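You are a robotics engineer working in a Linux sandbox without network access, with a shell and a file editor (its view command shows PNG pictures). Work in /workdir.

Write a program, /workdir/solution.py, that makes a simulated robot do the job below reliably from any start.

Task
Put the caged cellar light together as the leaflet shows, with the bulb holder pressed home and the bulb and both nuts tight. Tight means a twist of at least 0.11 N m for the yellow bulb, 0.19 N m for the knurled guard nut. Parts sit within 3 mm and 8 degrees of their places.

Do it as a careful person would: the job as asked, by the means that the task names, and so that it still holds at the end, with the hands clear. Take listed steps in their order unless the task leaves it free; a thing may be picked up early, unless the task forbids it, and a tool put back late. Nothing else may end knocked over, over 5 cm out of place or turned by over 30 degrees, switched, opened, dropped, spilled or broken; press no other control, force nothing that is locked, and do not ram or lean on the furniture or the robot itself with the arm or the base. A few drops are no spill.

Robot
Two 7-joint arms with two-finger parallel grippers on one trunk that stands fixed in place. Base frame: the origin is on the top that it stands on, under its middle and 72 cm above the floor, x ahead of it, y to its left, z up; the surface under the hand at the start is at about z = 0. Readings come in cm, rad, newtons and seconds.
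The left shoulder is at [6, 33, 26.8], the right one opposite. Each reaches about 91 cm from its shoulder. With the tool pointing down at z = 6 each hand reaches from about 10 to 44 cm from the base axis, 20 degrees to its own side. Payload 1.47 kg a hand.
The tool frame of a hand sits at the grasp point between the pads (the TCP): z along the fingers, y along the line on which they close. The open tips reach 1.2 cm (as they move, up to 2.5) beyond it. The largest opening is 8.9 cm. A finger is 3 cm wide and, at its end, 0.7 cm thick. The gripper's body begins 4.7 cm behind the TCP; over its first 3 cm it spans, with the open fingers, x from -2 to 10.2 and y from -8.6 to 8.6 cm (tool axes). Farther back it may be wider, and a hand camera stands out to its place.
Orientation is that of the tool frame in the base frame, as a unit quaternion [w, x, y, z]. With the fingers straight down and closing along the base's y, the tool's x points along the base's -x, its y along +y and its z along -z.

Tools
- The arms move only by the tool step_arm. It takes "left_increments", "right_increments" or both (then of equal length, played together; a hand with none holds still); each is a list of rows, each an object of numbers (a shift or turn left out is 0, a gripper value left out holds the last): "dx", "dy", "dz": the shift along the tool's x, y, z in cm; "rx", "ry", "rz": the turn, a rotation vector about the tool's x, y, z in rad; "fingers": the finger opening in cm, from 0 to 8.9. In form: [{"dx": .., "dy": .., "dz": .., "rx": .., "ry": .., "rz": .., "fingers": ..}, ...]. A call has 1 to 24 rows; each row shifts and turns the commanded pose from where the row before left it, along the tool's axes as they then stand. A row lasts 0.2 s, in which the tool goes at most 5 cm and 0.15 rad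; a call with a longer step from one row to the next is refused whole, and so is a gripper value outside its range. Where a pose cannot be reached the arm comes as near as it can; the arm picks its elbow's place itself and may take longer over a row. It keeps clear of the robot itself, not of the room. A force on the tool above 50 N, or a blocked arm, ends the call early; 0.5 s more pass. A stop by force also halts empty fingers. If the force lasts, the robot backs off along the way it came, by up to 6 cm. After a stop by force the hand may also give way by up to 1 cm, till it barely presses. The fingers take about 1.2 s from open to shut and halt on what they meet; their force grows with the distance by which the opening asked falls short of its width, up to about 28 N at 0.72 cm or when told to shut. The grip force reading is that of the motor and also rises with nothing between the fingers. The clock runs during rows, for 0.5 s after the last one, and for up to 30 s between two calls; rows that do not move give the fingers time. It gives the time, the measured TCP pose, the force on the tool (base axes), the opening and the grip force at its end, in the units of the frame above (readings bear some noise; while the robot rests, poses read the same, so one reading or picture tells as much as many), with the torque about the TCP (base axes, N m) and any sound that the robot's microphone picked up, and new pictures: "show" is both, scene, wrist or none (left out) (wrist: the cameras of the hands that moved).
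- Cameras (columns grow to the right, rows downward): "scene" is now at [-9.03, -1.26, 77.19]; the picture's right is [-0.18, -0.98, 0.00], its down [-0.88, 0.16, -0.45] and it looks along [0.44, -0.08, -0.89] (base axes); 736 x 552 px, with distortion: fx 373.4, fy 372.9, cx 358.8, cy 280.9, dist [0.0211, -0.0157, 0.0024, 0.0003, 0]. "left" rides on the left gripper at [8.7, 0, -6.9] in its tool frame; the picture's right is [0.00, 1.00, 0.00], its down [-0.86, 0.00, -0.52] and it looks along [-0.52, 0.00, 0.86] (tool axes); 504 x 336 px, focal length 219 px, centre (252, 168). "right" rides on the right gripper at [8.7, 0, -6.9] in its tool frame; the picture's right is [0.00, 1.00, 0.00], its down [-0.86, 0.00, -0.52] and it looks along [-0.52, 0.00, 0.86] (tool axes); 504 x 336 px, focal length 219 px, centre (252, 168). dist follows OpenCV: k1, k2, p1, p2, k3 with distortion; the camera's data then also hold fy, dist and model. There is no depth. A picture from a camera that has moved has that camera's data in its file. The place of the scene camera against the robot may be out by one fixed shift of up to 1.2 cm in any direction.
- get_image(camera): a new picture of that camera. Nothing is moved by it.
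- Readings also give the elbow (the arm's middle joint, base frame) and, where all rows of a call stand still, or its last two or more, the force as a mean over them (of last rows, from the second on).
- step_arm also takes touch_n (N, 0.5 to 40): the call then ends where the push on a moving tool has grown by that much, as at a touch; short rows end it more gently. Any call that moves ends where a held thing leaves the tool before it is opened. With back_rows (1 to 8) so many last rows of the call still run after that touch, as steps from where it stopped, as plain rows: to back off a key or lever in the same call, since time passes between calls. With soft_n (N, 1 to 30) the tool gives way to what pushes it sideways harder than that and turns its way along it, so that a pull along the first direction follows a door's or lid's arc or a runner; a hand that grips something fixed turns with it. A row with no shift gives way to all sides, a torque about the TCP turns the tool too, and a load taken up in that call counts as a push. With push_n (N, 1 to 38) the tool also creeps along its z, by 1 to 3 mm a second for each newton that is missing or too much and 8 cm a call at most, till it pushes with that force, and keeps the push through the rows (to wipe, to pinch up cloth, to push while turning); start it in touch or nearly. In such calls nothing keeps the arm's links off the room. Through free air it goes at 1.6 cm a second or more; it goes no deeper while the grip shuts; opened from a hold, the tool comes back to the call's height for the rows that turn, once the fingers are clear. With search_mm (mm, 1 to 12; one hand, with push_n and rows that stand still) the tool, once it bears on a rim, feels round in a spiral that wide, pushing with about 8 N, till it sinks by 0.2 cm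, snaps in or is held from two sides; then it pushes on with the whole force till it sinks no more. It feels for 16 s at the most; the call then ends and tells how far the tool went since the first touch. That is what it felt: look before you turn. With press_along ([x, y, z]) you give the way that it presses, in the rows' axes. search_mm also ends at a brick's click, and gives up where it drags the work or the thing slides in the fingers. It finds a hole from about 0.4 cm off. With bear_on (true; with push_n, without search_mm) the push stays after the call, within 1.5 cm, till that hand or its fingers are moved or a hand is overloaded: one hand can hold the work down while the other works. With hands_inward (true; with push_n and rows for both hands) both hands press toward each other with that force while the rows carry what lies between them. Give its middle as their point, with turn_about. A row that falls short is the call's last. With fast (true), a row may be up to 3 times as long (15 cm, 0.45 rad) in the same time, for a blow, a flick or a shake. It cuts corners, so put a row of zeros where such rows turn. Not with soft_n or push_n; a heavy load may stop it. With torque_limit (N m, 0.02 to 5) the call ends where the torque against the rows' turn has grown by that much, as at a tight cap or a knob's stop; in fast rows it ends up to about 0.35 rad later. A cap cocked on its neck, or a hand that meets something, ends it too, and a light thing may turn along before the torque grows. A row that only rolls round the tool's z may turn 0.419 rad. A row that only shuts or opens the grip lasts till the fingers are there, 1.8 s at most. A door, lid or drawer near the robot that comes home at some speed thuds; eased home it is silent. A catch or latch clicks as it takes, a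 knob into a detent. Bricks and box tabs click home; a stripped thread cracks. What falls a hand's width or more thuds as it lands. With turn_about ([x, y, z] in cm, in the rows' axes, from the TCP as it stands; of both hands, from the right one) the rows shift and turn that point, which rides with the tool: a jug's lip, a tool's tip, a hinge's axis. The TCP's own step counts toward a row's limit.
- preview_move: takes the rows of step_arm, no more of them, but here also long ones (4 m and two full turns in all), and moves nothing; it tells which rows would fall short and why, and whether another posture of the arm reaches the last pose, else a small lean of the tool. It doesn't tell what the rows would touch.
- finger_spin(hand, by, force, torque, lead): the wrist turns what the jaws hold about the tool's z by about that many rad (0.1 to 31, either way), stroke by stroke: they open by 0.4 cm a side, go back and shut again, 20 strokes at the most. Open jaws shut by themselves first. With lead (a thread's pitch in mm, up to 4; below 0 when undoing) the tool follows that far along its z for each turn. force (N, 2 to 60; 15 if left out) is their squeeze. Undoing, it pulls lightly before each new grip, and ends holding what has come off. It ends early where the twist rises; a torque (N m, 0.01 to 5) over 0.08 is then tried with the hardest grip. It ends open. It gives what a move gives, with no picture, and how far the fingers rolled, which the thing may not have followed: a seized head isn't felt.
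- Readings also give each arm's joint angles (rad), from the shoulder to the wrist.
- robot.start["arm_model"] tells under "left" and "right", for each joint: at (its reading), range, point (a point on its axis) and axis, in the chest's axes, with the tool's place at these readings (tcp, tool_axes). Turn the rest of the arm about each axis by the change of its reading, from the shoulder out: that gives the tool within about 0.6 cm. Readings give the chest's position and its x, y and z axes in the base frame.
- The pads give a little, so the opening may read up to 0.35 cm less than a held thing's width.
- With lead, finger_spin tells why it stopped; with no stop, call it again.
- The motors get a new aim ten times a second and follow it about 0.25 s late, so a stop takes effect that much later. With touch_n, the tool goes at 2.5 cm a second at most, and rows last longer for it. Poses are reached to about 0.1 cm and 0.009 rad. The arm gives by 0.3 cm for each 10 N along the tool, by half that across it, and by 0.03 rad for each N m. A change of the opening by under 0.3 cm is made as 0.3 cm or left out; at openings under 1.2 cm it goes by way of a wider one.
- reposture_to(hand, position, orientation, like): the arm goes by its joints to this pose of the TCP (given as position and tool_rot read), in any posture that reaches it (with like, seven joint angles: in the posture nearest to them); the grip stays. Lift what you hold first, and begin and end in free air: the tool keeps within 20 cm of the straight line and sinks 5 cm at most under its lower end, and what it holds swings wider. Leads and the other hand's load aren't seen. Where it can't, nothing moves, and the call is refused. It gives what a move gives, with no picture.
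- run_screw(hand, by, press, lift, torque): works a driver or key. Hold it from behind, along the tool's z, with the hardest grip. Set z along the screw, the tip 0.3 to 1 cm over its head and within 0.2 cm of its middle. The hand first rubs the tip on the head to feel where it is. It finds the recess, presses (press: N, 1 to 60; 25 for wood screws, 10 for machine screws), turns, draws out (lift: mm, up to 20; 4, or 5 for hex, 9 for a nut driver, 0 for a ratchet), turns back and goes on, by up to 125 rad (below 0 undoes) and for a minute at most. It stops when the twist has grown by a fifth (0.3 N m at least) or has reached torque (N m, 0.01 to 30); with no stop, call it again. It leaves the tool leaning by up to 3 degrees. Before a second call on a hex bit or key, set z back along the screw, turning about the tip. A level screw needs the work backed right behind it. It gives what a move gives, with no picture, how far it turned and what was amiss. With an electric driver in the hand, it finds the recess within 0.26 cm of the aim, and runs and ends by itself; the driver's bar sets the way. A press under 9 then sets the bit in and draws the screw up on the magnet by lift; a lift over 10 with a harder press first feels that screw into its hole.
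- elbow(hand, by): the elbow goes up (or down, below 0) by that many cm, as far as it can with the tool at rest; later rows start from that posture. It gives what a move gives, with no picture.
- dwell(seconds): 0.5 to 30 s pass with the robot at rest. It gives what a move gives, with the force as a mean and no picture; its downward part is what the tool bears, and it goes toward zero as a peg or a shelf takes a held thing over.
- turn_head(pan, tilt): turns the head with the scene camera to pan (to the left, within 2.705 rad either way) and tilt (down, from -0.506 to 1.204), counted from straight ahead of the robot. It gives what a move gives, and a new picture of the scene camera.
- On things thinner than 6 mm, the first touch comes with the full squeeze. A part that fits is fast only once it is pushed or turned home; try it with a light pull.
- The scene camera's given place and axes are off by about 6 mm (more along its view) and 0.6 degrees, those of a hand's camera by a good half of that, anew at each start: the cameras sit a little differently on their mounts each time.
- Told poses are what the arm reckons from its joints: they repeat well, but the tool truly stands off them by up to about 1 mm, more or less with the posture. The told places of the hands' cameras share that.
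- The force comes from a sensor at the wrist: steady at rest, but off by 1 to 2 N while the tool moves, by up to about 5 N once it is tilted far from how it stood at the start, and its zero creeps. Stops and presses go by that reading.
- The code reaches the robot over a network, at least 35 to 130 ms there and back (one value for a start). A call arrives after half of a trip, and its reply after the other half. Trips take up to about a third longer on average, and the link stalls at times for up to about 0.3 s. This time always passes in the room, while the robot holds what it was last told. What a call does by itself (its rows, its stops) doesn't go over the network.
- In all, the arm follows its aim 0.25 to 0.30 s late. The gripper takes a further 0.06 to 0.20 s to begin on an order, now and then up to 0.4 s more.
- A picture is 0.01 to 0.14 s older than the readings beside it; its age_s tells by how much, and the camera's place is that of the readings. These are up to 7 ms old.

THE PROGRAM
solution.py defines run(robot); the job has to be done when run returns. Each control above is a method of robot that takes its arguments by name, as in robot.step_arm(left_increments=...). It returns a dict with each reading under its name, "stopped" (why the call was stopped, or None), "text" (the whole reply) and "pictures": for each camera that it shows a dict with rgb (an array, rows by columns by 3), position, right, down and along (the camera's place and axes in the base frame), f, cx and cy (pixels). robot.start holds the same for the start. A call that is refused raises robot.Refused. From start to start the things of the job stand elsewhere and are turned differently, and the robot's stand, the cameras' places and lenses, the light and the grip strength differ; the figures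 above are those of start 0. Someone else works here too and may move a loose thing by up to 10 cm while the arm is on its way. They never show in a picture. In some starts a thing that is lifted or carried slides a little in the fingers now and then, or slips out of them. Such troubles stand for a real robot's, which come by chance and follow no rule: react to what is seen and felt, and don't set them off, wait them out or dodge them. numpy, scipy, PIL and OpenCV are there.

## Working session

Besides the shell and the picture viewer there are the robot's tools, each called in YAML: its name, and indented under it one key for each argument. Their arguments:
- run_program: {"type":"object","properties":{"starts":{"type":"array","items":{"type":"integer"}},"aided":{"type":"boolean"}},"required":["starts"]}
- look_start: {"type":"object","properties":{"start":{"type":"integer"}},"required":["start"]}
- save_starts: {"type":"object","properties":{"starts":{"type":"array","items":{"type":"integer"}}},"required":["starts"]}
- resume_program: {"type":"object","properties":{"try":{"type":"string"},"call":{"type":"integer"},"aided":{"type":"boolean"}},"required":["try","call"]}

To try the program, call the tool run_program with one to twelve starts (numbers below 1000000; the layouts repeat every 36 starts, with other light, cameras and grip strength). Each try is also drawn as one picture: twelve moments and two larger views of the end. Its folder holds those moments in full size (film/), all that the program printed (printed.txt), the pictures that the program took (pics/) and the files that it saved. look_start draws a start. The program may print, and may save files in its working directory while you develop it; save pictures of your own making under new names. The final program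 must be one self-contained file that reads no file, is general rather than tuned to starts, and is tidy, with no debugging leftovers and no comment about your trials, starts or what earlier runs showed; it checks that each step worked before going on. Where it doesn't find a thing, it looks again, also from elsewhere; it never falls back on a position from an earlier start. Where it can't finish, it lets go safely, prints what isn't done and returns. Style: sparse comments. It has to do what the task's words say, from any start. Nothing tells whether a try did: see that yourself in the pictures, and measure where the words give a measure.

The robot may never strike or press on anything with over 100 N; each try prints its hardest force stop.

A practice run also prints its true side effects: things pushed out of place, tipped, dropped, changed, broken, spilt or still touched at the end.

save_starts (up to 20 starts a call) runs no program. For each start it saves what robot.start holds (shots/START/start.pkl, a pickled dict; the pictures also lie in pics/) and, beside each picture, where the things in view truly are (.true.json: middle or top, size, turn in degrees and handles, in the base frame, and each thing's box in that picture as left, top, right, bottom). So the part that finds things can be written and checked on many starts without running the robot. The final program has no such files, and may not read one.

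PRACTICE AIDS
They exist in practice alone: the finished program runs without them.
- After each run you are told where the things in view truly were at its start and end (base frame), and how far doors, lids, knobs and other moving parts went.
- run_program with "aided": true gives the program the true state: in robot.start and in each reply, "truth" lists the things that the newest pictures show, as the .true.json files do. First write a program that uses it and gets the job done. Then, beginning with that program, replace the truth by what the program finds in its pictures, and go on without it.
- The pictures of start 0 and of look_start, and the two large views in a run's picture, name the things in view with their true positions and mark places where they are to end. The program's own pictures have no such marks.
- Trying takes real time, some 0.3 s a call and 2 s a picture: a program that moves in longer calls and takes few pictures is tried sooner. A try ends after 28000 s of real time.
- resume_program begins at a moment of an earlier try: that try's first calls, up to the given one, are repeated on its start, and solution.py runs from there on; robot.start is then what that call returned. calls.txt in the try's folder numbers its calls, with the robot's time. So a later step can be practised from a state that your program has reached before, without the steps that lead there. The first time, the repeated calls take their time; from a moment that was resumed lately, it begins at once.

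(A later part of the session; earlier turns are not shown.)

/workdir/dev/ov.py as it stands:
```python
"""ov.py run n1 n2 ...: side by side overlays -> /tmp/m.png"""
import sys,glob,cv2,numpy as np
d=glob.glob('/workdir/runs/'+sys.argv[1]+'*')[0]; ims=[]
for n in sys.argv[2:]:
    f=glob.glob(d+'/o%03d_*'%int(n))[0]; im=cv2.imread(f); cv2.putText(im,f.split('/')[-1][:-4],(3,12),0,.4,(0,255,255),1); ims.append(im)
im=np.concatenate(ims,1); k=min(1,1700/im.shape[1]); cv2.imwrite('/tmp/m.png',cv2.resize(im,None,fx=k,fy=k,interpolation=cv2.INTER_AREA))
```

```bash
cd /workdir && python dev/ov.py 049_start64 3 5 15 16 && cat src/d_vision.py
```

```text
from c_kinematics import *  # build: drop

BINS = 8


class Mount:
    """How a camera really sits on its hand, against what is told, and how it renders the table's grey."""
    SLACK = 0.35, 0.35, 0.7, 0.006, 0.006, 0.006

    def __init__(self):
        self.offset, self.grey = np.zeros(6), (0.0, 0.0)


class View:
    """A picture, with the parts of the robot that stood in its way."""

    def __init__(self, shot, mount, tool, width, blockers):
        self.rgb, self.mount, self.tool, self.width = np.asarray(shot['rgb']), mount, tool, width
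        self.blockers = [Thing(hand(width)[0], tool), *blockers]
        self.image = cv2.GaussianBlur(self.rgb.astype(np.float32), (0, 0), 0.7)
        red, green, blue = cv2.split(np.log(cv2.GaussianBlur(self.image, (0, 0), 0.9) + 8))
        self.hues = np.dstack([red - green, 2.2 * green - 1.2 * red - blue])
        u, _, v = np.linalg.svd(np.array([shot['right'], shot['down'], shot['along']]).T)
        self.told, self.focus = pose(shot['position'], u @ v), shot['f']
        self.centre, self.size = np.array([shot['cx'], shot['cy']]) - 0.5, np.array(self.rgb.shape[1::-1])
        self.maps, self.offset, self.corrected = {}, None, None

    @property
    def T(self):
        if self.offset is not self.mount.offset:
            self.offset, self.corrected = self.mount.offset, nudged(self.told, self.mount.offset)
        return self.corrected

    @property
    def eye(self):
        return self.T[:3, 3]

    def glass_image(self):
        """The picture with its tint brought out, in which glass has an outline and shadows have little."""
        return np.dstack([0.5 * self.image, 250 * np.clip(self.hues[..., 1] - self.mount.grey[1], -0.04, 0.14)])

    def project(self, points):
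        q = local(self.T, points)
        return q[..., :2] / np.maximum(q[..., 2:], 0.1) * self.focus + self.centre

    def shows(self, points, others=()):
        pixels, eye = self.project(points), self.eye
        seen = ((pixels > 3) & (pixels < self.size - 4)).all(1)
        if seen.any():
            ways = unit(points[seen] - eye)
            way = unit(ways.sum(0))
            spread = math.acos(min((ways @ way).min(), 1))
            for thing in [*self.blockers, *others]:
                if thing.T is not None and thing.meets_cone(eye, way, spread):
                    seen[seen] = ~thing.hides(points[seen], eye)
        return seen

    def normals(self, points, tangents):
        return unit(self.project(points + 0.01 * tangents) - self.project(points))[:, ::-1] * (1, -1)

    def outline(self, thing, others):
        """The edge points of a thing that are in sight, and their normals in the picture."""
        points, tangents = thing.edges(self.eye)
        seen = self.shows(points, [thing] * (not thing.shape.clear) + [t for t in others if t is not thing])
        return points[seen], self.normals(points[seen], tangents[seen])

    def pad_outline(self):
        points, tangents = pad_edges(self.width)
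        points = apply(self.tool, points)
        return points, self.normals(points, tangents @ self.tool[:3, :3].T)

    def sample(self, image, pixels):
        pixels = np.asarray(pixels, np.float32)
        return cv2.remap(image, pixels[..., 0], pixels[..., 1], cv2.INTER_LINEAR, borderMode=cv2.BORDER_REPLICATE)

    def nearest_edges(self, points, normals, reach, glass=False):
        """How far along each normal the likeliest edge lies, and how clear it is."""
        steps = np.arange(-reach - 1, reach + 1.01, 0.5)
        lines = self.project(points)[:, None] + steps[:, None] * normals[:, None]
        aside = 1.2 * normals[:, None, ::-1] * (1, -1)
        left, middle, right = (self.sample(self.glass_image if glass else self.image, lines + k * aside)
                               for k in (-1, 0, 1))
        profile = (left + middle + right) / 3
        slope = np.linalg.norm(profile[:, 2:] - profile[:, :-2], axis=2)
        skew = np.linalg.norm(right - left, axis=2)[:, 2:-2] / 2.4
        before, here, after = slope[:, :-2], slope[:, 1:-1], slope[:, 2:]
        strength = np.maximum(here - 1.5 * skew - (0.7 if glass else 1.5), 0)
        strength = (here >= before) * (here > after) * strength / (strength + (2 if glass else 5))
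        best = np.arange(len(points)), (strength * np.exp(-(steps[2:-2] / reach) ** 2 * 1.4)).argmax(1)
        bend = np.minimum(before - 2 * here + after, -1e-6)[best]
        return steps[2:-2][best[1]] + np.clip(0.25 * (before - after)[best] / bend, -0.25, 0.25), strength[best]

    def edge_map(self, spread, glass):
        """For each direction, how much more of an edge there is near each pixel than in other directions."""
        if (spread, glass) not in self.maps:
            image = 1.5 * self.glass_image if glass else self.image
            du, dv = (cv2.Sobel(image, -1, *order) / 8 for order in ((1, 0), (0, 1)))
            double = (du ** 2 - dv ** 2 + 2j * du * dv).sum(2)
            slope, direction = np.sqrt(np.abs(double)), np.angle(double) / 2
            grid = np.dstack(np.meshgrid(*map(np.arange, self.size)))
            across = np.dstack([np.cos(direction), np.sin(direction)])
            crest = (slope >= self.sample(slope, grid + across)) & (slope >= self.sample(slope, grid - across))
            strength = np.maximum(slope - 2.5, 0)
            strength = crest * strength / (strength + 4)
            disc = cv2.getStructuringElement(cv2.MORPH_ELLIPSE, (2 * spread + 1,) * 2)
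            maps = []
            for k in range(BINS):
                aligned = strength * np.maximum(np.cos(2 * (direction - np.pi * k / BINS)), 0) ** 3
                maps.append(cv2.GaussianBlur(cv2.dilate(aligned.astype(np.float32), disc), (0, 0), 0.5 * spread))
            self.maps[spread, glass] = np.pad(maps - 0.6 * np.mean(maps, 0), ((0, 0), (1, 1), (1, 1))).astype(np.float16)
        return self.maps[spread, glass]

    def colour_map(self, colour):
        if (colour, self.mount.grey) not in self.maps:
            hues, (low, high) = self.hues - self.mount.grey, np.transpose(colour[:2])
            inside = np.minimum(hues - low, high - hues).min(2)
            self.maps[colour, self.mount.grey] = np.pad(np.clip(0.5 + inside / colour[2], 0, 1), 1)[None].astype(np.float16)
        return self.maps[colour, self.mount.grey]

    def answers(self, maps, layers, points, shifts):
        """The mean of the maps at the points, for each shift of them."""
        T = self.T
        a, b = local(T, points).T.astype(np.float32), (shifts @ T[:3, :3]).T.astype(np.float32)
        scale = np.float32(self.focus) / np.maximum(a[2] + b[2, :, None], 1)
        u, v = (np.clip((a[k] + b[k, :, None]) * scale + np.float32(self.centre[k] + 1.5), 0, self.size[k] + 1)
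                .astype(np.int32) for k in (0, 1))
        return maps.take((layers * maps.shape[1] + v) * maps.shape[2] + u).sum(1, np.float32) / max(len(points), 1)

    def edge_answers(self, thing, shifts, spread, count=48):
        points, tangents = thing.edges(self.eye)
        some = np.linspace(0, len(points) - 1, min(len(points), 2 * count)).astype(int)
        some = some[thing.shape.clear | ~thing.hides(points[some], self.eye)]
        some = some[::max(1, round(len(some) / count))]
        normals = self.normals(points[some], tangents[some])
        bins = np.round(np.arctan2(normals[:, 1], normals[:, 0]) / np.pi * BINS).astype(np.int32) % BINS
        return self.answers(self.edge_map(spread, thing.shape.clear), bins, points[some], shifts)

    def colour_answers(self, thing, shifts):
        """How much more of its colour there is on the thing than around it."""
        shape, maps = thing.shape, self.colour_map(thing.shape.colour)
        return (self.answers(maps, 0, apply(thing.T, shape.paint), shifts)
                - self.answers(maps, 0, apply(thing.T, shape.halo(local(thing.T, self.eye))), shifts))


class Unknown:
    """Things whose common pose is to be fitted: how far it may be off along and about the axes of a frame."""

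    def __init__(self, things, slack, frame=None):
        self.things, self.slack = things, np.array(slack, float)
        self.frame = pose(things[0].middle) if frame is None else frame
        self.starts, self.step = [inverse(self.frame) @ thing.T for thing in things], np.zeros(6)

    def update(self, change):
        self.step += change
        for thing, start in zip(self.things, self.starts):
            thing.T = nudged(self.frame, self.step) @ start


def fit(unknowns, views, others=(), reaches=(5, 4, 3, 2, 2), calibrate=False):
    """Moves the things, and on request the camera mounts, until their edges lie on those in the pictures."""
    mounts = list(dict.fromkeys(view.mount for view in views)) if calibrate else []
    targets = [(i, thing) for i, unknown in enumerate(unknowns) for thing in unknown.things]
    others = list(dict.fromkeys([*others, *(thing for _, thing in targets)]))
    first_mount, first_view = 6 * len(unknowns), 6 * (len(unknowns) + len(mounts))
    slack = np.concatenate([*(u.slack for u in unknowns), *[Mount.SLACK] * len(mounts), np.full(3 * len(views), 0.05)])
    outlines = {}
    for step, reach in enumerate(reaches):
        rows, misses, weights = [], [], []
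        for (i, thing), (j, view) in itertools.product(targets + [(0, None)] * calibrate, enumerate(views)):
            place = thing.T if thing else view.tool
            if step % 2 == 0:
                points, normals = view.outline(thing, others) if thing else view.pad_outline()
                outlines[thing, view] = local(place, points), normals
            points, normals = apply(place, outlines[thing, view][0]), outlines[thing, view][1]
            if len(points) < 4:
                continue
            miss, weight = view.nearest_edges(points, normals, reach, thing and thing.shape.clear)
            T = view.T
            q = local(T, points)
            pull = np.c_[normals, -(normals * q[:, :2]).sum(1) / q[:, 2]] * view.focus / q[:, 2:]
            J = np.zeros((len(points), len(slack)))
            if thing:
                frame, shift = unknowns[i].frame, unknowns[i].step[:3]
                own = pull @ T[:3, :3].T @ frame[:3, :3]
                J[:, 6 * i:6 * i + 6] = np.c_[own, np.cross(local(frame, points) - shift, own)]
                J[:, first_view + 3 * j:first_view + 3 * j + 3] = pull
            if calibrate:
                k = first_mount + 6 * mounts.index(view.mount)
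                J[:, k:k + 6] = -np.c_[pull, np.cross(q, pull)]
            rows.append(J), misses.append(miss), weights.append(weight)
        if not rows:
            return
        J, miss, weight = map(np.concatenate, (rows, misses, weights))
        now = np.concatenate([*(u.step for u in unknowns), *(m.offset for m in mounts), np.zeros(3 * len(views))])
        change = np.zeros(len(slack))
        for _ in range(5):
            trust = weight / (1 + ((miss - J @ change) / (0.3 * reach)) ** 2) / (0.5 * reach) ** 2
            change = np.linalg.solve(J.T @ (J * trust[:, None]) + np.diag(slack ** -2),
                                     J.T @ (trust * miss) - now / slack ** 2)
        for i, unknown in enumerate(unknowns):
            unknown.update(change[6 * i:6 * i + 6])
        for k, mount in enumerate(mounts):
            mount.offset = mount.offset + change[first_mount + 6 * k:first_mount + 6 * k + 6]


def agreement(thing, views, others=()):
    """The share of the thing's visible edges that the pictures bear out."""
    found, count = 0.0, 15
    for view in views:
        points, normals = view.outline(thing, others)
        if len(points):
            miss, strength = view.nearest_edges(points, normals, 2, thing.shape.clear)
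            found, count = found + (strength * np.exp(-miss ** 2 / 1.5)).sum(), count + len(points)
    return found / count


def contrast(thing, views, others=()):
    """The share of the thing that shows its colour, less that of its surroundings."""
    others, found, count = [t for t in others if t is not thing], 0.0, 0.2
    for view in views:
        seen = view.shows(apply(thing.T, thing.shape.paint), others).mean() ** 2
        found, count = found + seen * view.colour_answers(thing, np.zeros((1, 3)))[0], count + seen
    return found / count


def likeness(thing, views, others=()):
    edges = agreement(thing, views, others)
    return (edges + 0.7 * contrast(thing, views, others)) / 2 if thing.shape.colour else edges


def sweep(shape, R, places, views, sights, grid):
    """How well the shape matches the pictures in attitude R with its middle at each of the places."""
    total, seen = np.zeros(len(places)), np.full(len(places), 0.7)
    _, tiles = np.unique(np.floor(places[:, :2] / 14) @ (100, 1), return_inverse=True)
    for tile in range(tiles.max() + 1):
        index = np.flatnonzero(tiles == tile)
        middle = places[index].mean(0)
        model = Thing(shape, pose(middle - R @ shape.middle, R))
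        for view, sight in zip(views, sights):
            chosen = index[sight[index]]
            if len(chosen):
                spread = int(np.clip(round(0.85 * grid * view.focus / norm(view.eye - middle)), 2, 6))
                total[chosen] += view.edge_answers(model, places[chosen] - middle, spread)
                if shape.colour:
                    total[chosen] += 0.5 * view.colour_answers(model, places[chosen] - middle)
                seen[chosen] += 1
    return total / seen
```

View /tmp/m.png

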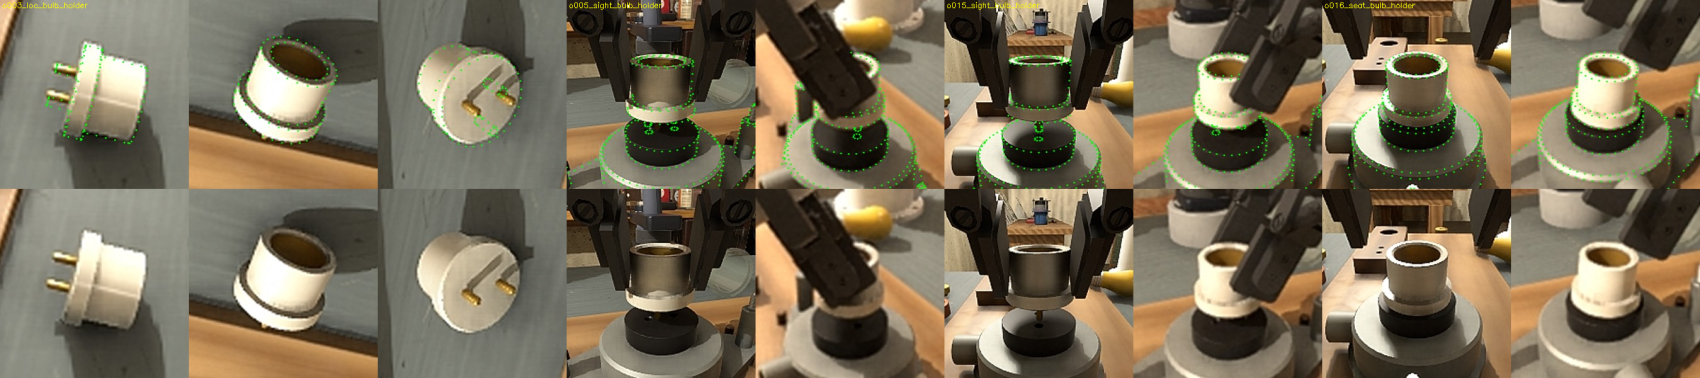

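```bash
cd /workdir && cat src/f_search.py; ls runs/049_start64 runs/049_start64/pics | head -80
```

```text
from e_arm import *  # build: drop

SURE = 0.3


def lattice(centre, reach, grid):
    axes = [c + grid * np.arange(-int(r / grid), int(r / grid) + 1) for c, r in zip(centre, np.broadcast_to(reach, 2))]
    return np.stack(np.meshgrid(*axes, indexing='ij'), -1)


def level(xy, z):
    return np.concatenate([xy, np.broadcast_to(z, xy.shape[:-1])[..., None]], -1)


@functools.cache
def board_heights():
    xy = lattice((0, 0), (11, 31), 0.2)
    heights = np.zeros(xy.shape[:2])
    for z in (BOARD_TOP, 1.87, 2.0, 3.2, 4.22, 5.5):
        heights[np.minimum(BOARD.distance(level(xy, z - 0.1)), BASE.distance(level(xy, z - 0.1))) < 0] = z
    return heights


def ground(board, points):
    """The height of the table, the board or what is fixed on it under the points."""
    heights = board_heights()
    i, j = np.moveaxis((local(board.T, points)[..., :2] + (11.1, 31.1)) / 0.2, -1, 0).astype(int)
    return heights[np.clip(i, 0, heights.shape[0] - 1), np.clip(j, 0, heights.shape[1] - 1)]


def peaks(scores, places, count, apart):
    """For each of the best places, its two best pairs of attitude and place."""
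    best = scores.max(0)
    for _ in range(count):
        gaps = np.linalg.norm(places[:, :2] - places[best.argmax(), :2], axis=1)
        if np.isinf(best.max()):
            return
        near = np.flatnonzero(gaps < 1.1)
        yield [(a, near[scores[a, near].argmax()]) for a in np.argsort(-scores[:, near].max(1))[:2]]
        best[gaps < apart] = -np.inf


def standing_guesses(shape, yaws, xy, grid, views, others, count):
    """Likely poses of something large that stands on the table."""
    places = level(xy.reshape(-1, 2), shape.middle[2])
    sights, turns = [np.ones(len(places), bool)] * len(views), [turn(Z, yaw) for yaw in yaws]
    scores = np.array([sweep(shape, R, places, views, sights, grid) for R in turns])
    return [pose(places[j] - turns[a] @ shape.middle, turns[a]) for (a, j), _ in peaks(scores, places, count, 3)]


def resting_guesses(shape, tilts, xy, grid, board, views, others, count):
    """Likely poses, in pairs, of a round part that lies about."""
    places = level(xy.reshape(-1, 2), 0.0)
    places[:, 2] = ground(board, places) + min(shape.middle[2], shape.high[0])
    sights = np.array([view.shows(places, others) for view in views])
    keep = sights.any(0) & (np.min([t.distance(places + 0.3 * Z, 1) for t in others], 0) > 0)
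    if shape.colour:
        radius, maps = shape.high[0], [view.colour_map(shape.colour) for view in views]
        spot, around = np.r_[circle(0.5 * radius, 0)[0], circle(0.85 * radius, 0)[0]], circle(1.5 * radius + 0.8, 0)[0]
        votes = sum(sight * (view.answers(m, 0, spot, places) - view.answers(m, 0, around, places))
                    for view, sight, m in zip(views, sights, maps)) * keep / (sights.sum(0) + 0.7)
        near = 0.3 * (shape.high[2] - shape.low[2]) + 0.9
        blobs = [j for (_, j), in peaks(votes[None], places, count, near + 1) if votes[j] >= 0.4 * votes.max()]
        keep &= np.linalg.norm(places[:, None, :2] - places[blobs, :2], axis=2).min(1) < near
    places, sights = places[keep], sights[:, keep]
    if not len(places):
        return []
    skin, turns, middles = shape.skin - shape.middle, [], []
    for tilt in tilts:
        steps = int(np.pi * np.sin(np.radians(tilt)) * np.linalg.norm(skin, axis=1).max() / grid) + 1
        for R in (turn(Z, 360 * k / steps) @ turn(Y, tilt) for k in range(steps)):
            low = skin @ R.T
            low = low[np.argsort(low[:, 2])[:60]]
            turns.append(R)
            middles.append(level(places[:, :2], (ground(board, places[:, None] + low) - low[:, 2]).max(1)))
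    scores = np.array([sweep(shape, R, middle, views, sights, grid) for R, middle in zip(turns, middles)])
    return [[pose(middles[a][j] - turns[a] @ shape.middle, turns[a]) for a, j in pair]
            for pair in peaks(scores, places, count, 2.5)]


def overlaps(thing, others):
    points = apply(thing.T, thing.shape.skin)
    return any(t.distance(points, 0).min() < -1.3 or t.shape is thing.shape and norm(t.middle - thing.middle) < 1.6
               for t in others)


def search(part, centre, reach, board, views, others):
    """The likeliest pose of the part within reach of the centre, and how like the part it looks."""
    others = [t for t in others if t is not part]
    grid, wide = 0.25 + 0.075 * part.size, np.max(reach) > 3
    xy, best, score = lattice(centre[:2], reach, grid), None, 0.0
    for tilts in (part.tilts[:1], part.tilts[1:]) if wide else [part.tilts]:
        pairs = resting_guesses(part.core, tilts, xy, grid, board, views, others, 3 if wide else 1)
        for T in itertools.chain(*pairs, [] if part.T is None else [part.T]):
            thing = Thing(part.core, T)
            fit([Unknown([thing], (1, 1, 0.5, 0.3, 0.3, 0.3))], views, others)
            found = 0 if overlaps(thing, others) else likeness(thing, views, others)
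            if found > score:
                best, score = thing.T, found
        if score > 1.35 * SURE:
            break
    return (keyed_pose(part, best, board, views, others) if score and part.key else best), score


def keyed_pose(part, T, board, views, others):
    """Pose T turned about the part's axis to fit its key; square to the board where nothing else is seen."""
    T = pose(T[:3, 3], swing(Z, T[:3, 2]) @ board.T[:3, :3])
    scores = {a: agreement(Thing(part.key, T @ pose(R=turn(Z, a))), views, [*others, Thing(part.core, T)])
              + 0.12 * (a == 0) for a in range(-88, 92, 4)}
    thing = Thing(part.shape, T @ pose(R=turn(Z, max(scores, key=scores.get))))
    fit([Unknown([thing], (0.5, 0.5, 0.3, 0.1, 0.1, 0.05))], views, others)
    return thing.T


def settle(part, board, views, others, reaches=(3, 2, 2)):
    """Fits a part that lies about; one that nearly stands or nearly touches the ground is taken to do so."""
    up = Z * np.sign(part.axis[2])
    slack = 0.5, 0.5, 0.2, 0.08, 0.08, 0.03
    if angle(part.axis, up) < 4 + 8 / part.size:
        R, skin = swing(part.axis, up) @ part.T[:3, :3], part.core.skin
        T = pose(part.middle - R @ part.shape.middle, R)
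        skin = apply(T, skin)
        gap = (skin[:, 2] - ground(board, skin)).min()
        if abs(gap) < 0.4:
            part.T, slack = shifted(T, -gap * Z), (0.5, 0.5, 0.01, 0.002, 0.002, 0.03)
    fit([Unknown([part], slack)], views, others, reaches)


def slide_guesses(part, pinch, views):
    """Likely poses of a part that has slid and turned between the pads; these close along the y of `pinch`."""
    slides = lattice((0, 0), 1.6, 0.25).reshape(-1, 2) @ pinch[:3, [0, 2]].T
    turns = [turn(pinch[:3, 1], a) for a in range(-28, 29, 7)]
    starts = [pose(pinch[:3, 3] + R @ (part.T[:3, 3] - pinch[:3, 3]), R @ part.T[:3, :3]) for R in turns]
    scores = np.array([sweep(part.shape, T[:3, :3], apply(T, part.shape.middle) + slides, views,
                             [np.ones(len(slides), bool)] * len(views), 0.2) for T in starts])
    return [shifted(starts[a], slides[scores[a].argmax()]) for a in {4, *np.argsort(-scores.max(1))[:2]}]
runs/049_start64:
calls.txt
dump_nudge_92.pkl
dump_plan_116.pkl
dump_plan_154.pkl
dump_plan_250.pkl
dump_plan_302.pkl
dump_plan_328.pkl
dump_plan_92.pkl
dump_route_261.pkl
film
film.png
log.txt
o001_loc_bulb_holder.jpg
o002_loc_bulb_holder.jpg
o003_loc_bulb_holder.jpg
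o004_sight_bulb_holder.jpg
o005_sight_bulb_holder.jpg
o006_sight_bulb_holder.jpg
o007_sight_bulb_holder.jpg
o008_sight_bulb_holder.jpg
o009_sight_bulb_holder.jpg
o010_sight_bulb_holder.jpg
o011_sight_bulb_holder.jpg
o012_sight_bulb_holder.jpg
o013_loc_bulb_holder.jpg
o014_sight_bulb_holder.jpg
o015_sight_bulb_holder.jpg
o016_seat_bulb_holder.jpg
o017_loc_collar.jpg
o018_loc_collar.jpg
o019_sight_collar.jpg
o020_sight_collar.jpg
o021_seat_collar.jpg
pics
printed.txt
snap_bulb_holder.pkl
snap_collar.pkl
solution.py

runs/049_start64/pics:
100_right.json
100_right.png
103_right.json
103_right.png
107_right.json
107_right.png
113_right.json
113_right.png
126_right.json
126_right.png
128_right.json
128_right.png
131_right.json
131_right.png
135_right.json
135_right.png
141_right.json
141_right.png
148_right.json
148_right.png
151_right.json
151_right.png
168_right.json
168_right.png
176_right.json
176_right.png
183_right.json
183_right.png
193_right.json
193_right.png
196_right.json
196_right.png
212_right.json
212_right.png
213_left.json
213_left.png
215_right.json
215_right.png
216_left.json
```

```bash
cd /workdir && cat src/a_geometry.py; cat dev/undump.py; cat dev/res.py
```

```text
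"""Assembles the caged cellar light: holder, collar, bulb, gasket, globe, guard and two nuts.

Lengths are in cm. Poses are 4x4 matrices in the base frame. Every part has its z along its
axis, pointing up as it stands in the finished light, and its origin in its lowest face.
"""
import contextlib
import functools
import itertools
import math

import cv2
import numpy as np
from scipy.sparse.csgraph import dijkstra
from scipy.spatial.transform import Rotation

X, Y, Z = LEVEL = np.eye(3)


def unit(v):
    v = np.asarray(v, float)
    return v / np.sqrt(np.einsum('...i,...i', v, v) + 1e-18)[..., None]


def norm(v):
    return float(np.linalg.norm(v))


def wrapped(a, period=2 * np.pi):
    return (a + period / 2) % period - period / 2


def heading(v):
    return float(np.degrees(np.arctan2(v[1], v[0])))


def rotvec(v):
    x, y, z = map(float, v)
    a = max(math.hypot(x, y, z), 1e-12)
    K = np.array([[0, -z, y], [z, 0, -x], [-y, x, 0]]) / a
    return LEVEL + math.sin(a) * K + (1 - math.cos(a)) * K @ K


def turn(axis, degrees):
    return rotvec(unit(axis) * np.radians(degrees))


def turn_between(A, B):
    """Rotation vector, in base axes, that takes the attitude of A to that of B."""
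    return Rotation.from_matrix(B[:3, :3] @ A[:3, :3].T).as_rotvec()


def angle(a, b):
    return float(np.degrees(np.arccos(np.clip(unit(a) @ unit(b), -1, 1))))


def swing(a, b):
    """Shortest rotation that takes direction a to direction b."""
    axis = np.cross(a, b)
    if norm(axis) < 1e-8:
        axis = np.cross(a, X if abs(unit(a)[0]) < 0.9 else Y)
    return turn(axis, angle(a, b))


def pose(p=(0, 0, 0), R=None):
    T = np.eye(4)
    T[:3, 3] = p
    if R is not None:
        T[:3, :3] = R
    return T


def poses(points, rotations):
    T = np.tile(np.eye(4), (len(points), 1, 1))
    T[:, :3, 3], T[:, :3, :3] = points, rotations
    return T


def inverse(T):
    return np.linalg.inv(T)


def apply(T, points):
    return np.asarray(points, float) @ T[:3, :3].T + T[:3, 3]


def local(T, points):
    points = np.asarray(points, float)
    return (T[:3, :3].T @ points.reshape(-1, 3).T - (T[:3, 3] @ T[:3, :3])[:, None]).T.reshape(points.shape)


def shifted(T, by):
    return pose(T[:3, 3] + by, T[:3, :3])


def nudged(T, step):
    """T after a small shift and turn in its own axes."""
    return T @ pose(step[:3], rotvec(step[3:]))


def between(A, B, s):
    return pose(A[:3, 3] + s * (B[:3, 3] - A[:3, 3]), rotvec(s * turn_between(A, B)) @ A[:3, :3])


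def circle(radius, z, at=(0, 0), count=None, span=(0, 360)):
    """Points and tangents of a level circle or arc."""
    count = count or int(np.clip(radius * 14 * (span[1] - span[0]) / 360, 8, 56))
    a = np.radians(span[0] + (np.arange(count) + 0.5) / count * (span[1] - span[0]))
    return (np.c_[at[0] + radius * np.cos(a), at[1] + radius * np.sin(a), np.full(count, float(z))],
            np.c_[-np.sin(a), np.cos(a), np.zeros(count)])


def line(a, b, count):
    a, b = np.array(a, float), np.array(b, float)
    s = (np.arange(count)[:, None] + 0.5) / count
    return a + s * (b - a), np.tile(unit(b - a), (count, 1))


def joined(curves):
    return tuple(np.concatenate(c) for c in zip(*curves))


def corners(low, high):
    return np.array(list(itertools.product(*zip(low, high))), float)


def chord(low, high, starts, ways):
    """From how far to how far each ray runs inside a box."""
    ways = np.where(np.abs(ways) < 1e-9, 1e-9, ways)
    a, b = (low - starts) / ways, (high - starts) / ways
    return functools.reduce(np.maximum, np.minimum(a, b).T), functools.reduce(np.minimum, np.maximum(a, b).T)


def box_distance(low, high, points):
    x, y, z = (np.abs(points[..., k] - (low[k] + high[k]) / 2) - (high[k] - low[k]) / 2 for k in range(3))
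    inside = np.minimum(np.maximum(np.maximum(x, y), z), 0)
    return np.sqrt(np.maximum(x, 0) ** 2 + np.maximum(y, 0) ** 2 + np.maximum(z, 0) ** 2) + inside


class Body:
    def hides(self, points, ways, lengths):
        """Which rays from these points pass through the body."""
        near, far = chord(self.low, self.high, points, ways)
        near, far = np.maximum(near, 0.15), np.minimum(far, lengths)
        hit = near < far
        if hit.any():
            along = near[hit, None] + (far - near)[hit, None] * np.linspace(0, 1, 28) ** 1.4
            hit[hit] = self.distance(points[hit, None] + along[..., None] * ways[hit, None]).min(1) < -0.04
        return hit


class Box(Body):
    def __init__(self, a, b, frame=np.eye(4)):
        self.first, self.last, self.frame = np.minimum(a, b), np.maximum(a, b), frame
        self.corners = apply(frame, corners(a, b))
        self.low, self.high = self.corners.min(0), self.corners.max(0)

    def distance(self, points):
        return box_distance(self.first, self.last, local(self.frame, points))

    def hides(self, points, ways, lengths):
        near, far = chord(self.first + 0.03, self.last - 0.03, local(self.frame, points), ways @ self.frame[:3, :3])
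        return np.maximum(near, 0) < np.minimum(far, lengths)

    def skin(self, spacing):
        counts = np.ceil((self.last - self.first) / spacing).astype(int)
        grid = np.array(list(itertools.product(*(np.linspace(0, 1, n + 1) for n in counts))))
        return apply(self.frame, self.first + grid[(grid % 1 == 0).any(1)] * (self.last - self.first))


class Outline:
    """Signed distance to a plane polygon, kept as a table."""
    CELL = 0.04

    def __init__(self, polygon):
        self.low = polygon.min(0) - 3
        size = ((polygon.max(0) + 3 - self.low) / self.CELL).astype(int) + 1
        mask = np.zeros(size[::-1], np.uint8)
        cv2.fillPoly(mask, [np.round((polygon - self.low) / self.CELL * 16).astype(np.int32)], 1, shift=4)
        outside, inside = (cv2.distanceTransform(m, cv2.DIST_L2, cv2.DIST_MASK_PRECISE) for m in (1 - mask, mask))
        self.table = (outside - np.maximum(inside - 1, 0)) * self.CELL

    def distance(self, u, v):
        u, v = (u - self.low[0]) / self.CELL, (v - self.low[1]) / self.CELL
        i, j = np.clip(u, 0, self.table.shape[1] - 1), np.clip(v, 0, self.table.shape[0] - 1)
        return self.table[(j + 0.5).astype(int), (i + 0.5).astype(int)] + np.hypot(u - i, v - j) * self.CELL


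class Plate(Body):
    def __init__(self, polygon, bottom, top):
        self.outline = Outline(polygon)
        self.low, self.high = np.r_[polygon.min(0), bottom], np.r_[polygon.max(0), top]

    def distance(self, points):
        across = self.outline.distance(points[..., 0], points[..., 1])
        along = np.maximum(self.low[2] - points[..., 2], points[..., 2] - self.high[2])
        return np.hypot(np.maximum(across, 0), np.maximum(along, 0)) + np.minimum(np.maximum(across, along), 0)


class Turned(Body):
    """A body of revolution. Its (radius, z) profile runs outward below and inward on top."""

    def __init__(self, profile, at=(0, 0), spacing=0.45):
        self.profile = p = np.array(profile, float)
        self.at, radius = np.array([*at, 0.0]), p[:, 0].max()
        self.low, self.high = self.at + (-radius, -radius, p[:, 1].min()), self.at + (radius, radius, p[:, 1].max())
        solid = p[0, 0] == 0
        self.outline = Outline(np.r_[p, p[::-1] * (-1, 1)] if solid else p)
        ends = p[1:] if solid else np.roll(p, -1, 0)
        sides = ends - p[:len(ends)]
        flanks = []
        for start, side in zip(p, sides):
            if side[1] > 1e-6:
                count = max(1, round(norm(side) / spacing))
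                flanks += [(*(start + side * (k + 0.5) / count), *unit(side)) for k in range(count)]
        self.flanks = np.array(flanks)
        self.rims = [circle(*p[k], at) for k in range(len(sides))
                     if p[k, 0] > 0 and angle(sides[k - 1], sides[k]) > 35]

    def distance(self, points):
        q = points - self.at
        return self.outline.distance(np.hypot(q[..., 0], q[..., 1]), q[..., 2])

    def limbs(self, eye):
        """Points and tangents where the flanks turn away from the eye."""
        e = eye - self.at
        r, z, dr, dz = np.tile(self.flanks, (2, 1)).T
        cosine = (r + dr / dz * (e[2] - z)) / max(np.hypot(e[0], e[1]), 1e-6)
        a = np.arctan2(e[1], e[0]) + np.repeat([1, -1], len(self.flanks)) * np.arccos(np.clip(cosine, -1, 1))
        c, s, real = np.cos(a), np.sin(a), np.abs(cosine) < 1
        points = np.c_[r * c, r * s, z]
        return (points + self.at)[real], unit(np.cross(np.c_[dz * c, dz * s, -dr], points - e))[real]


class Balls(Body):
    def __init__(self, centres, radii):
        self.centres, self.radii = centres, radii
        self.low, self.high = (centres - radii[:, None]).min(0), (centres + radii[:, None]).max(0)

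    def distance(self, points):
        squares = (points ** 2).sum(-1)[..., None] - 2 * points @ self.centres.T + (self.centres ** 2).sum(-1)
        return (np.sqrt(np.maximum(squares, 0)) - self.radii).min(-1)


class Wires:
    def __init__(self, curves, radius):
        (self.points, self.tangents), self.radius = joined(curves), radius

    def limbs(self, eye):
        side = self.radius * unit(np.cross(self.tangents, self.points - eye))
        return np.r_[self.points + side, self.points - side], np.tile(self.tangents, (2, 1))


class Shape:
    """Bodies that are seen, bodies that only take up room, and further edges and a colour to recognise it by."""

    def __init__(self, bodies=(), hull=(), curves=(), wires=(), clear=False, colour=None, paint=()):
        self.bodies, self.opaque, self.clear = [*bodies, *hull], bodies, clear
        self.low, self.high = np.min([b.low for b in self.bodies], 0), np.max([b.high for b in self.bodies], 0)
        self.middle, self.radius = (self.low + self.high) / 2, norm(self.high - self.low) / 2
        self.corners = corners(self.low, self.high)
        turned = [b for b in bodies if isinstance(b, Turned)]
        self.round = [*turned, *wires]
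        self.curves = [*curves, *(rim for b in turned for rim in b.rims)]
        self.colour, self.paint = colour, joined(paint)[0] if paint else None

    def distance(self, points):
        return np.minimum.reduce([b.distance(points) for b in self.bodies])

    def edges(self, eye):
        return joined([*self.curves, *(b.limbs(eye) for b in self.round)])

    def halo(self, eye):
        """Points that are seen just outside the outline."""
        ways = circle(1, 0, count=16)[0] @ swing(Z, eye - self.middle).T
        return self.skin[(self.skin @ ways.T).argmax(0)] + 0.7 * ways

    def skin(self):
        """Points on the outside."""
        points = []
        for body in self.bodies:
            if isinstance(body, Turned):
                rings = np.r_[body.profile, body.flanks[::3, :2]]
                points += [circle(r, z, body.at[:2], 12)[0] for r, z in rings if r > 0]
        return np.concatenate(points + [c[0] for c in self.curves])


class Thing:
    def __init__(self, shape, T=None):
        self.shape, self.T = shape, T

    @property
    def middle(self):
        return apply(self.T, self.shape.middle)

    @property
    def axis(self):
        return self.T[:3, 2]

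    def edges(self, eye):
        points, tangents = self.shape.edges(local(self.T, eye))
        return apply(self.T, points), tangents @ self.T[:3, :3].T

    def distance(self, points, within):
        """Distance of each point; beyond `within` only a lower bound."""
        p = local(self.T, points)
        d = box_distance(self.shape.low, self.shape.high, p)
        near = d < within
        if near.any():
            d[near] = self.shape.distance(p[near])
        return d

    def meets_cone(self, tip, way, spread):
        gap = self.middle - tip
        far = math.sqrt(gap @ gap)
        return far <= self.shape.radius or gap @ way > far * math.cos(min(spread + math.asin(self.shape.radius / far), 3.1))

    def hides(self, points, eye):
        points, eye = local(self.T, points), local(self.T, eye)
        ways, lengths = unit(eye - points), np.linalg.norm(eye - points, axis=1)
        near, far = chord(self.shape.low, self.shape.high, points, ways)
        hidden, through = np.zeros(len(points), bool), np.maximum(near, 0) < np.minimum(far, lengths)
        if through.any():
            for body in self.shape.opaque:
                hidden[through] |= body.hides(points[through], ways[through], lengths[through])
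        return hidden
import sys,pickle; sys.path.insert(0,'/workdir/src')
from i_job import *
np.set_printoptions(precision=2,suppress=True,linewidth=200)
class R:
    class Refused(Exception): pass
def undump(path):
    d=pickle.load(open(path,'rb')); r=R(); r.start=d['start']; job=Job(r); job.state=d['state']
    for t,T in zip(job.things,d['things']): t.T=T
    for p,v in zip(job.parts,d['parts']): p.T,p.seat,p.seated,p.done=v
    for a,(o,g),(h,grip,c) in zip(job.arms,d['mounts'],d['held']):
        a.mount.offset,a.mount.grey=o,g; a.held=None if h is None else job.parts[h]; a.grip=grip; a.caution=c; a.aimed=a.pose
    job.canopy=Thing(Shape(hull=[LOOSE_ROOM]),job.board.T)
    return job,d
import glob as _g
LIMIT=6
def run(robot):
    p=Proxy(robot); job=Job(p); out=[]
    try:
        for path,first,last,call in CASES:
            d=_pk.load(open('/workdir/runs/'+path,'rb'))
            t=float(open('/workdir/runs/'+path.split('/')[0]+'/calls.txt').read().split('\n')[call-1].split()[1])
            if abs(t-robot.start['t'])<1.0: break
        else: print('no case',robot.start['t']); return
        restore(job,'/workdir/runs/'+path,call)
        if first==3:
            g=job.parts[3]; g.T,g.seated,g.done=None,False,False; g.left_at=(job.base.T@g.seat)[:3,3]
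        for part in job.parts[first:last+1]:
            job.complete(part); out.append(part.name[:2]+str(job.failures))
    except Exception: log(_tb.format_exc()); print('EXC',_tb.format_exc()[-200:])
    print(path,'calls',p.n,out)
CASES=[('048_start64/dump_plan_81.pkl',0,1,81),('048_start57/dump_plan_274.pkl',3,3,257),('048_start66/dump_plan_120.pkl',2,2,120),('046_start24/dump_plan_272.pkl',3,3,256),('048_start71/dump_plan_293.pkl',4,4,293)]
```

```bash
cd /workdir && ls dev; cat runs/049_start64/pics/151_right.json; echo; ls runs/049_start64/pics/*.png | xargs -n1 basename | tr '\n' ' '; sed -n 50,76p runs/049_start64/log.txt | cut -c1-160; grep -l "LOCATED bulb holder.*tilt \(9\|10\)[0-9]" runs/*/log.txt
```

```text
build.py
cache
count
data.py
drops.py
dry.py
e1.py
e2.py
e3.py
e4.py
e5.py
ed.py
fit_base.py
fit_parts.py
fitlib.py
hooks.py
hung.py
mk.sh
none.py
nuts.py
ov.py
p1.py
p2.py
r1.py
r2.py
r3.py
r4.py
r5.py
r6.py
r7.py
r8.py
r9.py
rect.py
replan.py
replay.py
res.py
sum.sh
survey0.py
t_cal.py
t_col.py
t_face.py
t_find.py
t_hand.py
t_leaf.py
t_look.py
t_plan.py
t_ref.py
t_show.py
t_steps.py
t_tint.py
tri.py
undump.py
why.py
{"position": [42.31, -22.83, 12.81], "right": [0.9448, -0.0589, -0.3223], "down": [-0.0022, -0.9848, 0.1736], "along": [-0.3277, -0.1633, -0.9306], "f": 218.9, "cx": 252.0, "cy": 168.0, "age_s": 0.053}
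100_right.png 103_right.png 107_right.png 113_right.png 126_right.png 128_right.png 131_right.png 135_right.png 141_right.png 148_right.png 151_right.png 168_right.png 176_right.png 183_right.png 193_right.png 196_right.png 212_right.png 213_left.png 215_right.png 216_left.png 224_right.png 225_left.png 227_right.png 228_left.png 230_right.png 231_left.png 239_right.png 240_left.png 242_right.png 243_left.png 251_right.png 252_left.png 254_right.png 255_left.png 280_right.png 283_right.png 287_right.png 294_right.png 308_right.png 309_left.png 311_right.png 312_left.png 328_right.png 329_left.png 335_right.png 338_right.png 343_right.png 348_right.png 351_right.png 358_right.png 360_right.png 362_right.png 366_right.png 370_right.png 376_right.png 379_right.png 390_right.png 391_left.png 393_right.png 394_left.png 403_right.png 404_left.png   #131 t266 repost r   [ 12.31 -11.76  19.82] F [ 0.2 -0.8 -0.4] Tz -0.040 w 4.21 
  #132 t267 repost r   [ 12.35 -11.77   9.82] F [ 0.2 -0.2 -0.1] Tz -0.010 w 4.21 
  #133 t272 step_a r 21 {'touch_n': 5} [ 12.37 -11.82   4.21] F [ 0.3 -0.5  0.6] Tz 0.010 w 4.21 STOP stopped in row 21 (right hand): touch
  #134 t273 step_a r 1  [ 12.37 -11.81   4.2 ] F [ 0.  -0.4  0.4] Tz -0.010 w 5.03 
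  #135 t274 step_a r 1  [ 12.37 -11.82   4.2 ] F [0.1 0.1 0.7] Tz 0.000 w 5.85 
  #136 t275 step_a r 4 {'touch_n': 8} [ 12.35 -11.85   5.72] F [ 0.  -0.3  0.5] Tz -0.020 w 5.85 
  #137 t277 step_a r 5  [ 12.37 -11.83  10.23] F [-0.1  0.   0.1] Tz 0.000 w 5.85 
  #138 t279 repost r   [ 12.31 -11.8   20.25] F [-0.1 -0.4 -0.1] Tz -0.010 w 5.85 
  #139 t282 repost r   [10.75 -9.82 18.8 ] F [ 0.2 -0.3  0.3] Tz 0.010 w 5.85 
  #141 t285 repost r   [ 38.72 -26.05  21.37] F [ 0.2 -0.4  0.1] Tz 0.000 w 5.85 
  #142 t287 repost r   [ 24.73 -76.08  26.52] F [ 0.3 -0.3  0.5] Tz -0.030 w 5.85 
  #143 t289 repost r   [-19.82 -47.41  21.69] F [-0.2 -0.3 -0.1] Tz -0.030 w 5.85 
  #144 t291 repost r   [  1.9  -15.68  25.84] F [ 0.  -0.8  0.6] Tz 0.120 w 5.85 
  #145 t292 repost r   [  1.4  -15.76  19.99] F [-0.2 -0.4  0.3] Tz 0.070 w 5.85 
  #146 t294 repost r   [  1.43 -15.79   4.99] F [-0.2 -0.2  0.3] Tz 0.040 w 5.85 
  #148 t297 repost r   [  1.36 -15.76  20.02] F [-0.4 -0.3  0.4] Tz 0.050 w 5.85 
  #149 t299 repost r   [ -9.88 -35.52  21.17] F [ 0.  -0.3  0.1] Tz 0.020 w 5.85 
  #150 t301 repost r   [  6.29 -50.8   28.08] F [ 0.1 -0.2  0.5] Tz -0.010 w 5.85 
  #151 t302 repost r   [ 28.26 -35.24  24.84] F [ 0.4 -0.4  0.1] Tz -0.050 w 5.85 
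  #152 t304 repost r   [15.72 -4.91 21.44] F [ 0.  -0.2  0.1] Tz -0.010 w 5.85 
  #153 t305 repost r   [15.72 -4.96  8.98] F [ 0.  -0.2  0.4] Tz -0.010 w 5.85 
search bulb holder 2 [ 12.03 -12.44   2.17] tilt 98.4 yaw -174.7 0.45
LOCATED bulb holder [ 12.03 -12.44   2.17] tilt 98.5 yaw -167.9 like 0.40 o003 cpu 30
PLAN bulb holder right cost 7.6 gap 0.0 tilts 70 30 final cpu 31
  #155 t308 repost r   [15.77 -5.   21.48] F [ 0.2 -0.1  0.5] Tz -0.020 w 5.85 
  #156 t310 step_a r 1  [15.73 -4.97 21.49] F [ 0.4 -0.5  0.3] Tz -0.070 w 5.23 
  #157 t312 repost r   [ 32.67 -30.83  37.46] F [0.2 0.2 0.1] Tz 0.010 w 5.23 
runs/046_start5/log.txt
runs/048_start64/log.txt
runs/049_start64/log.txt
```

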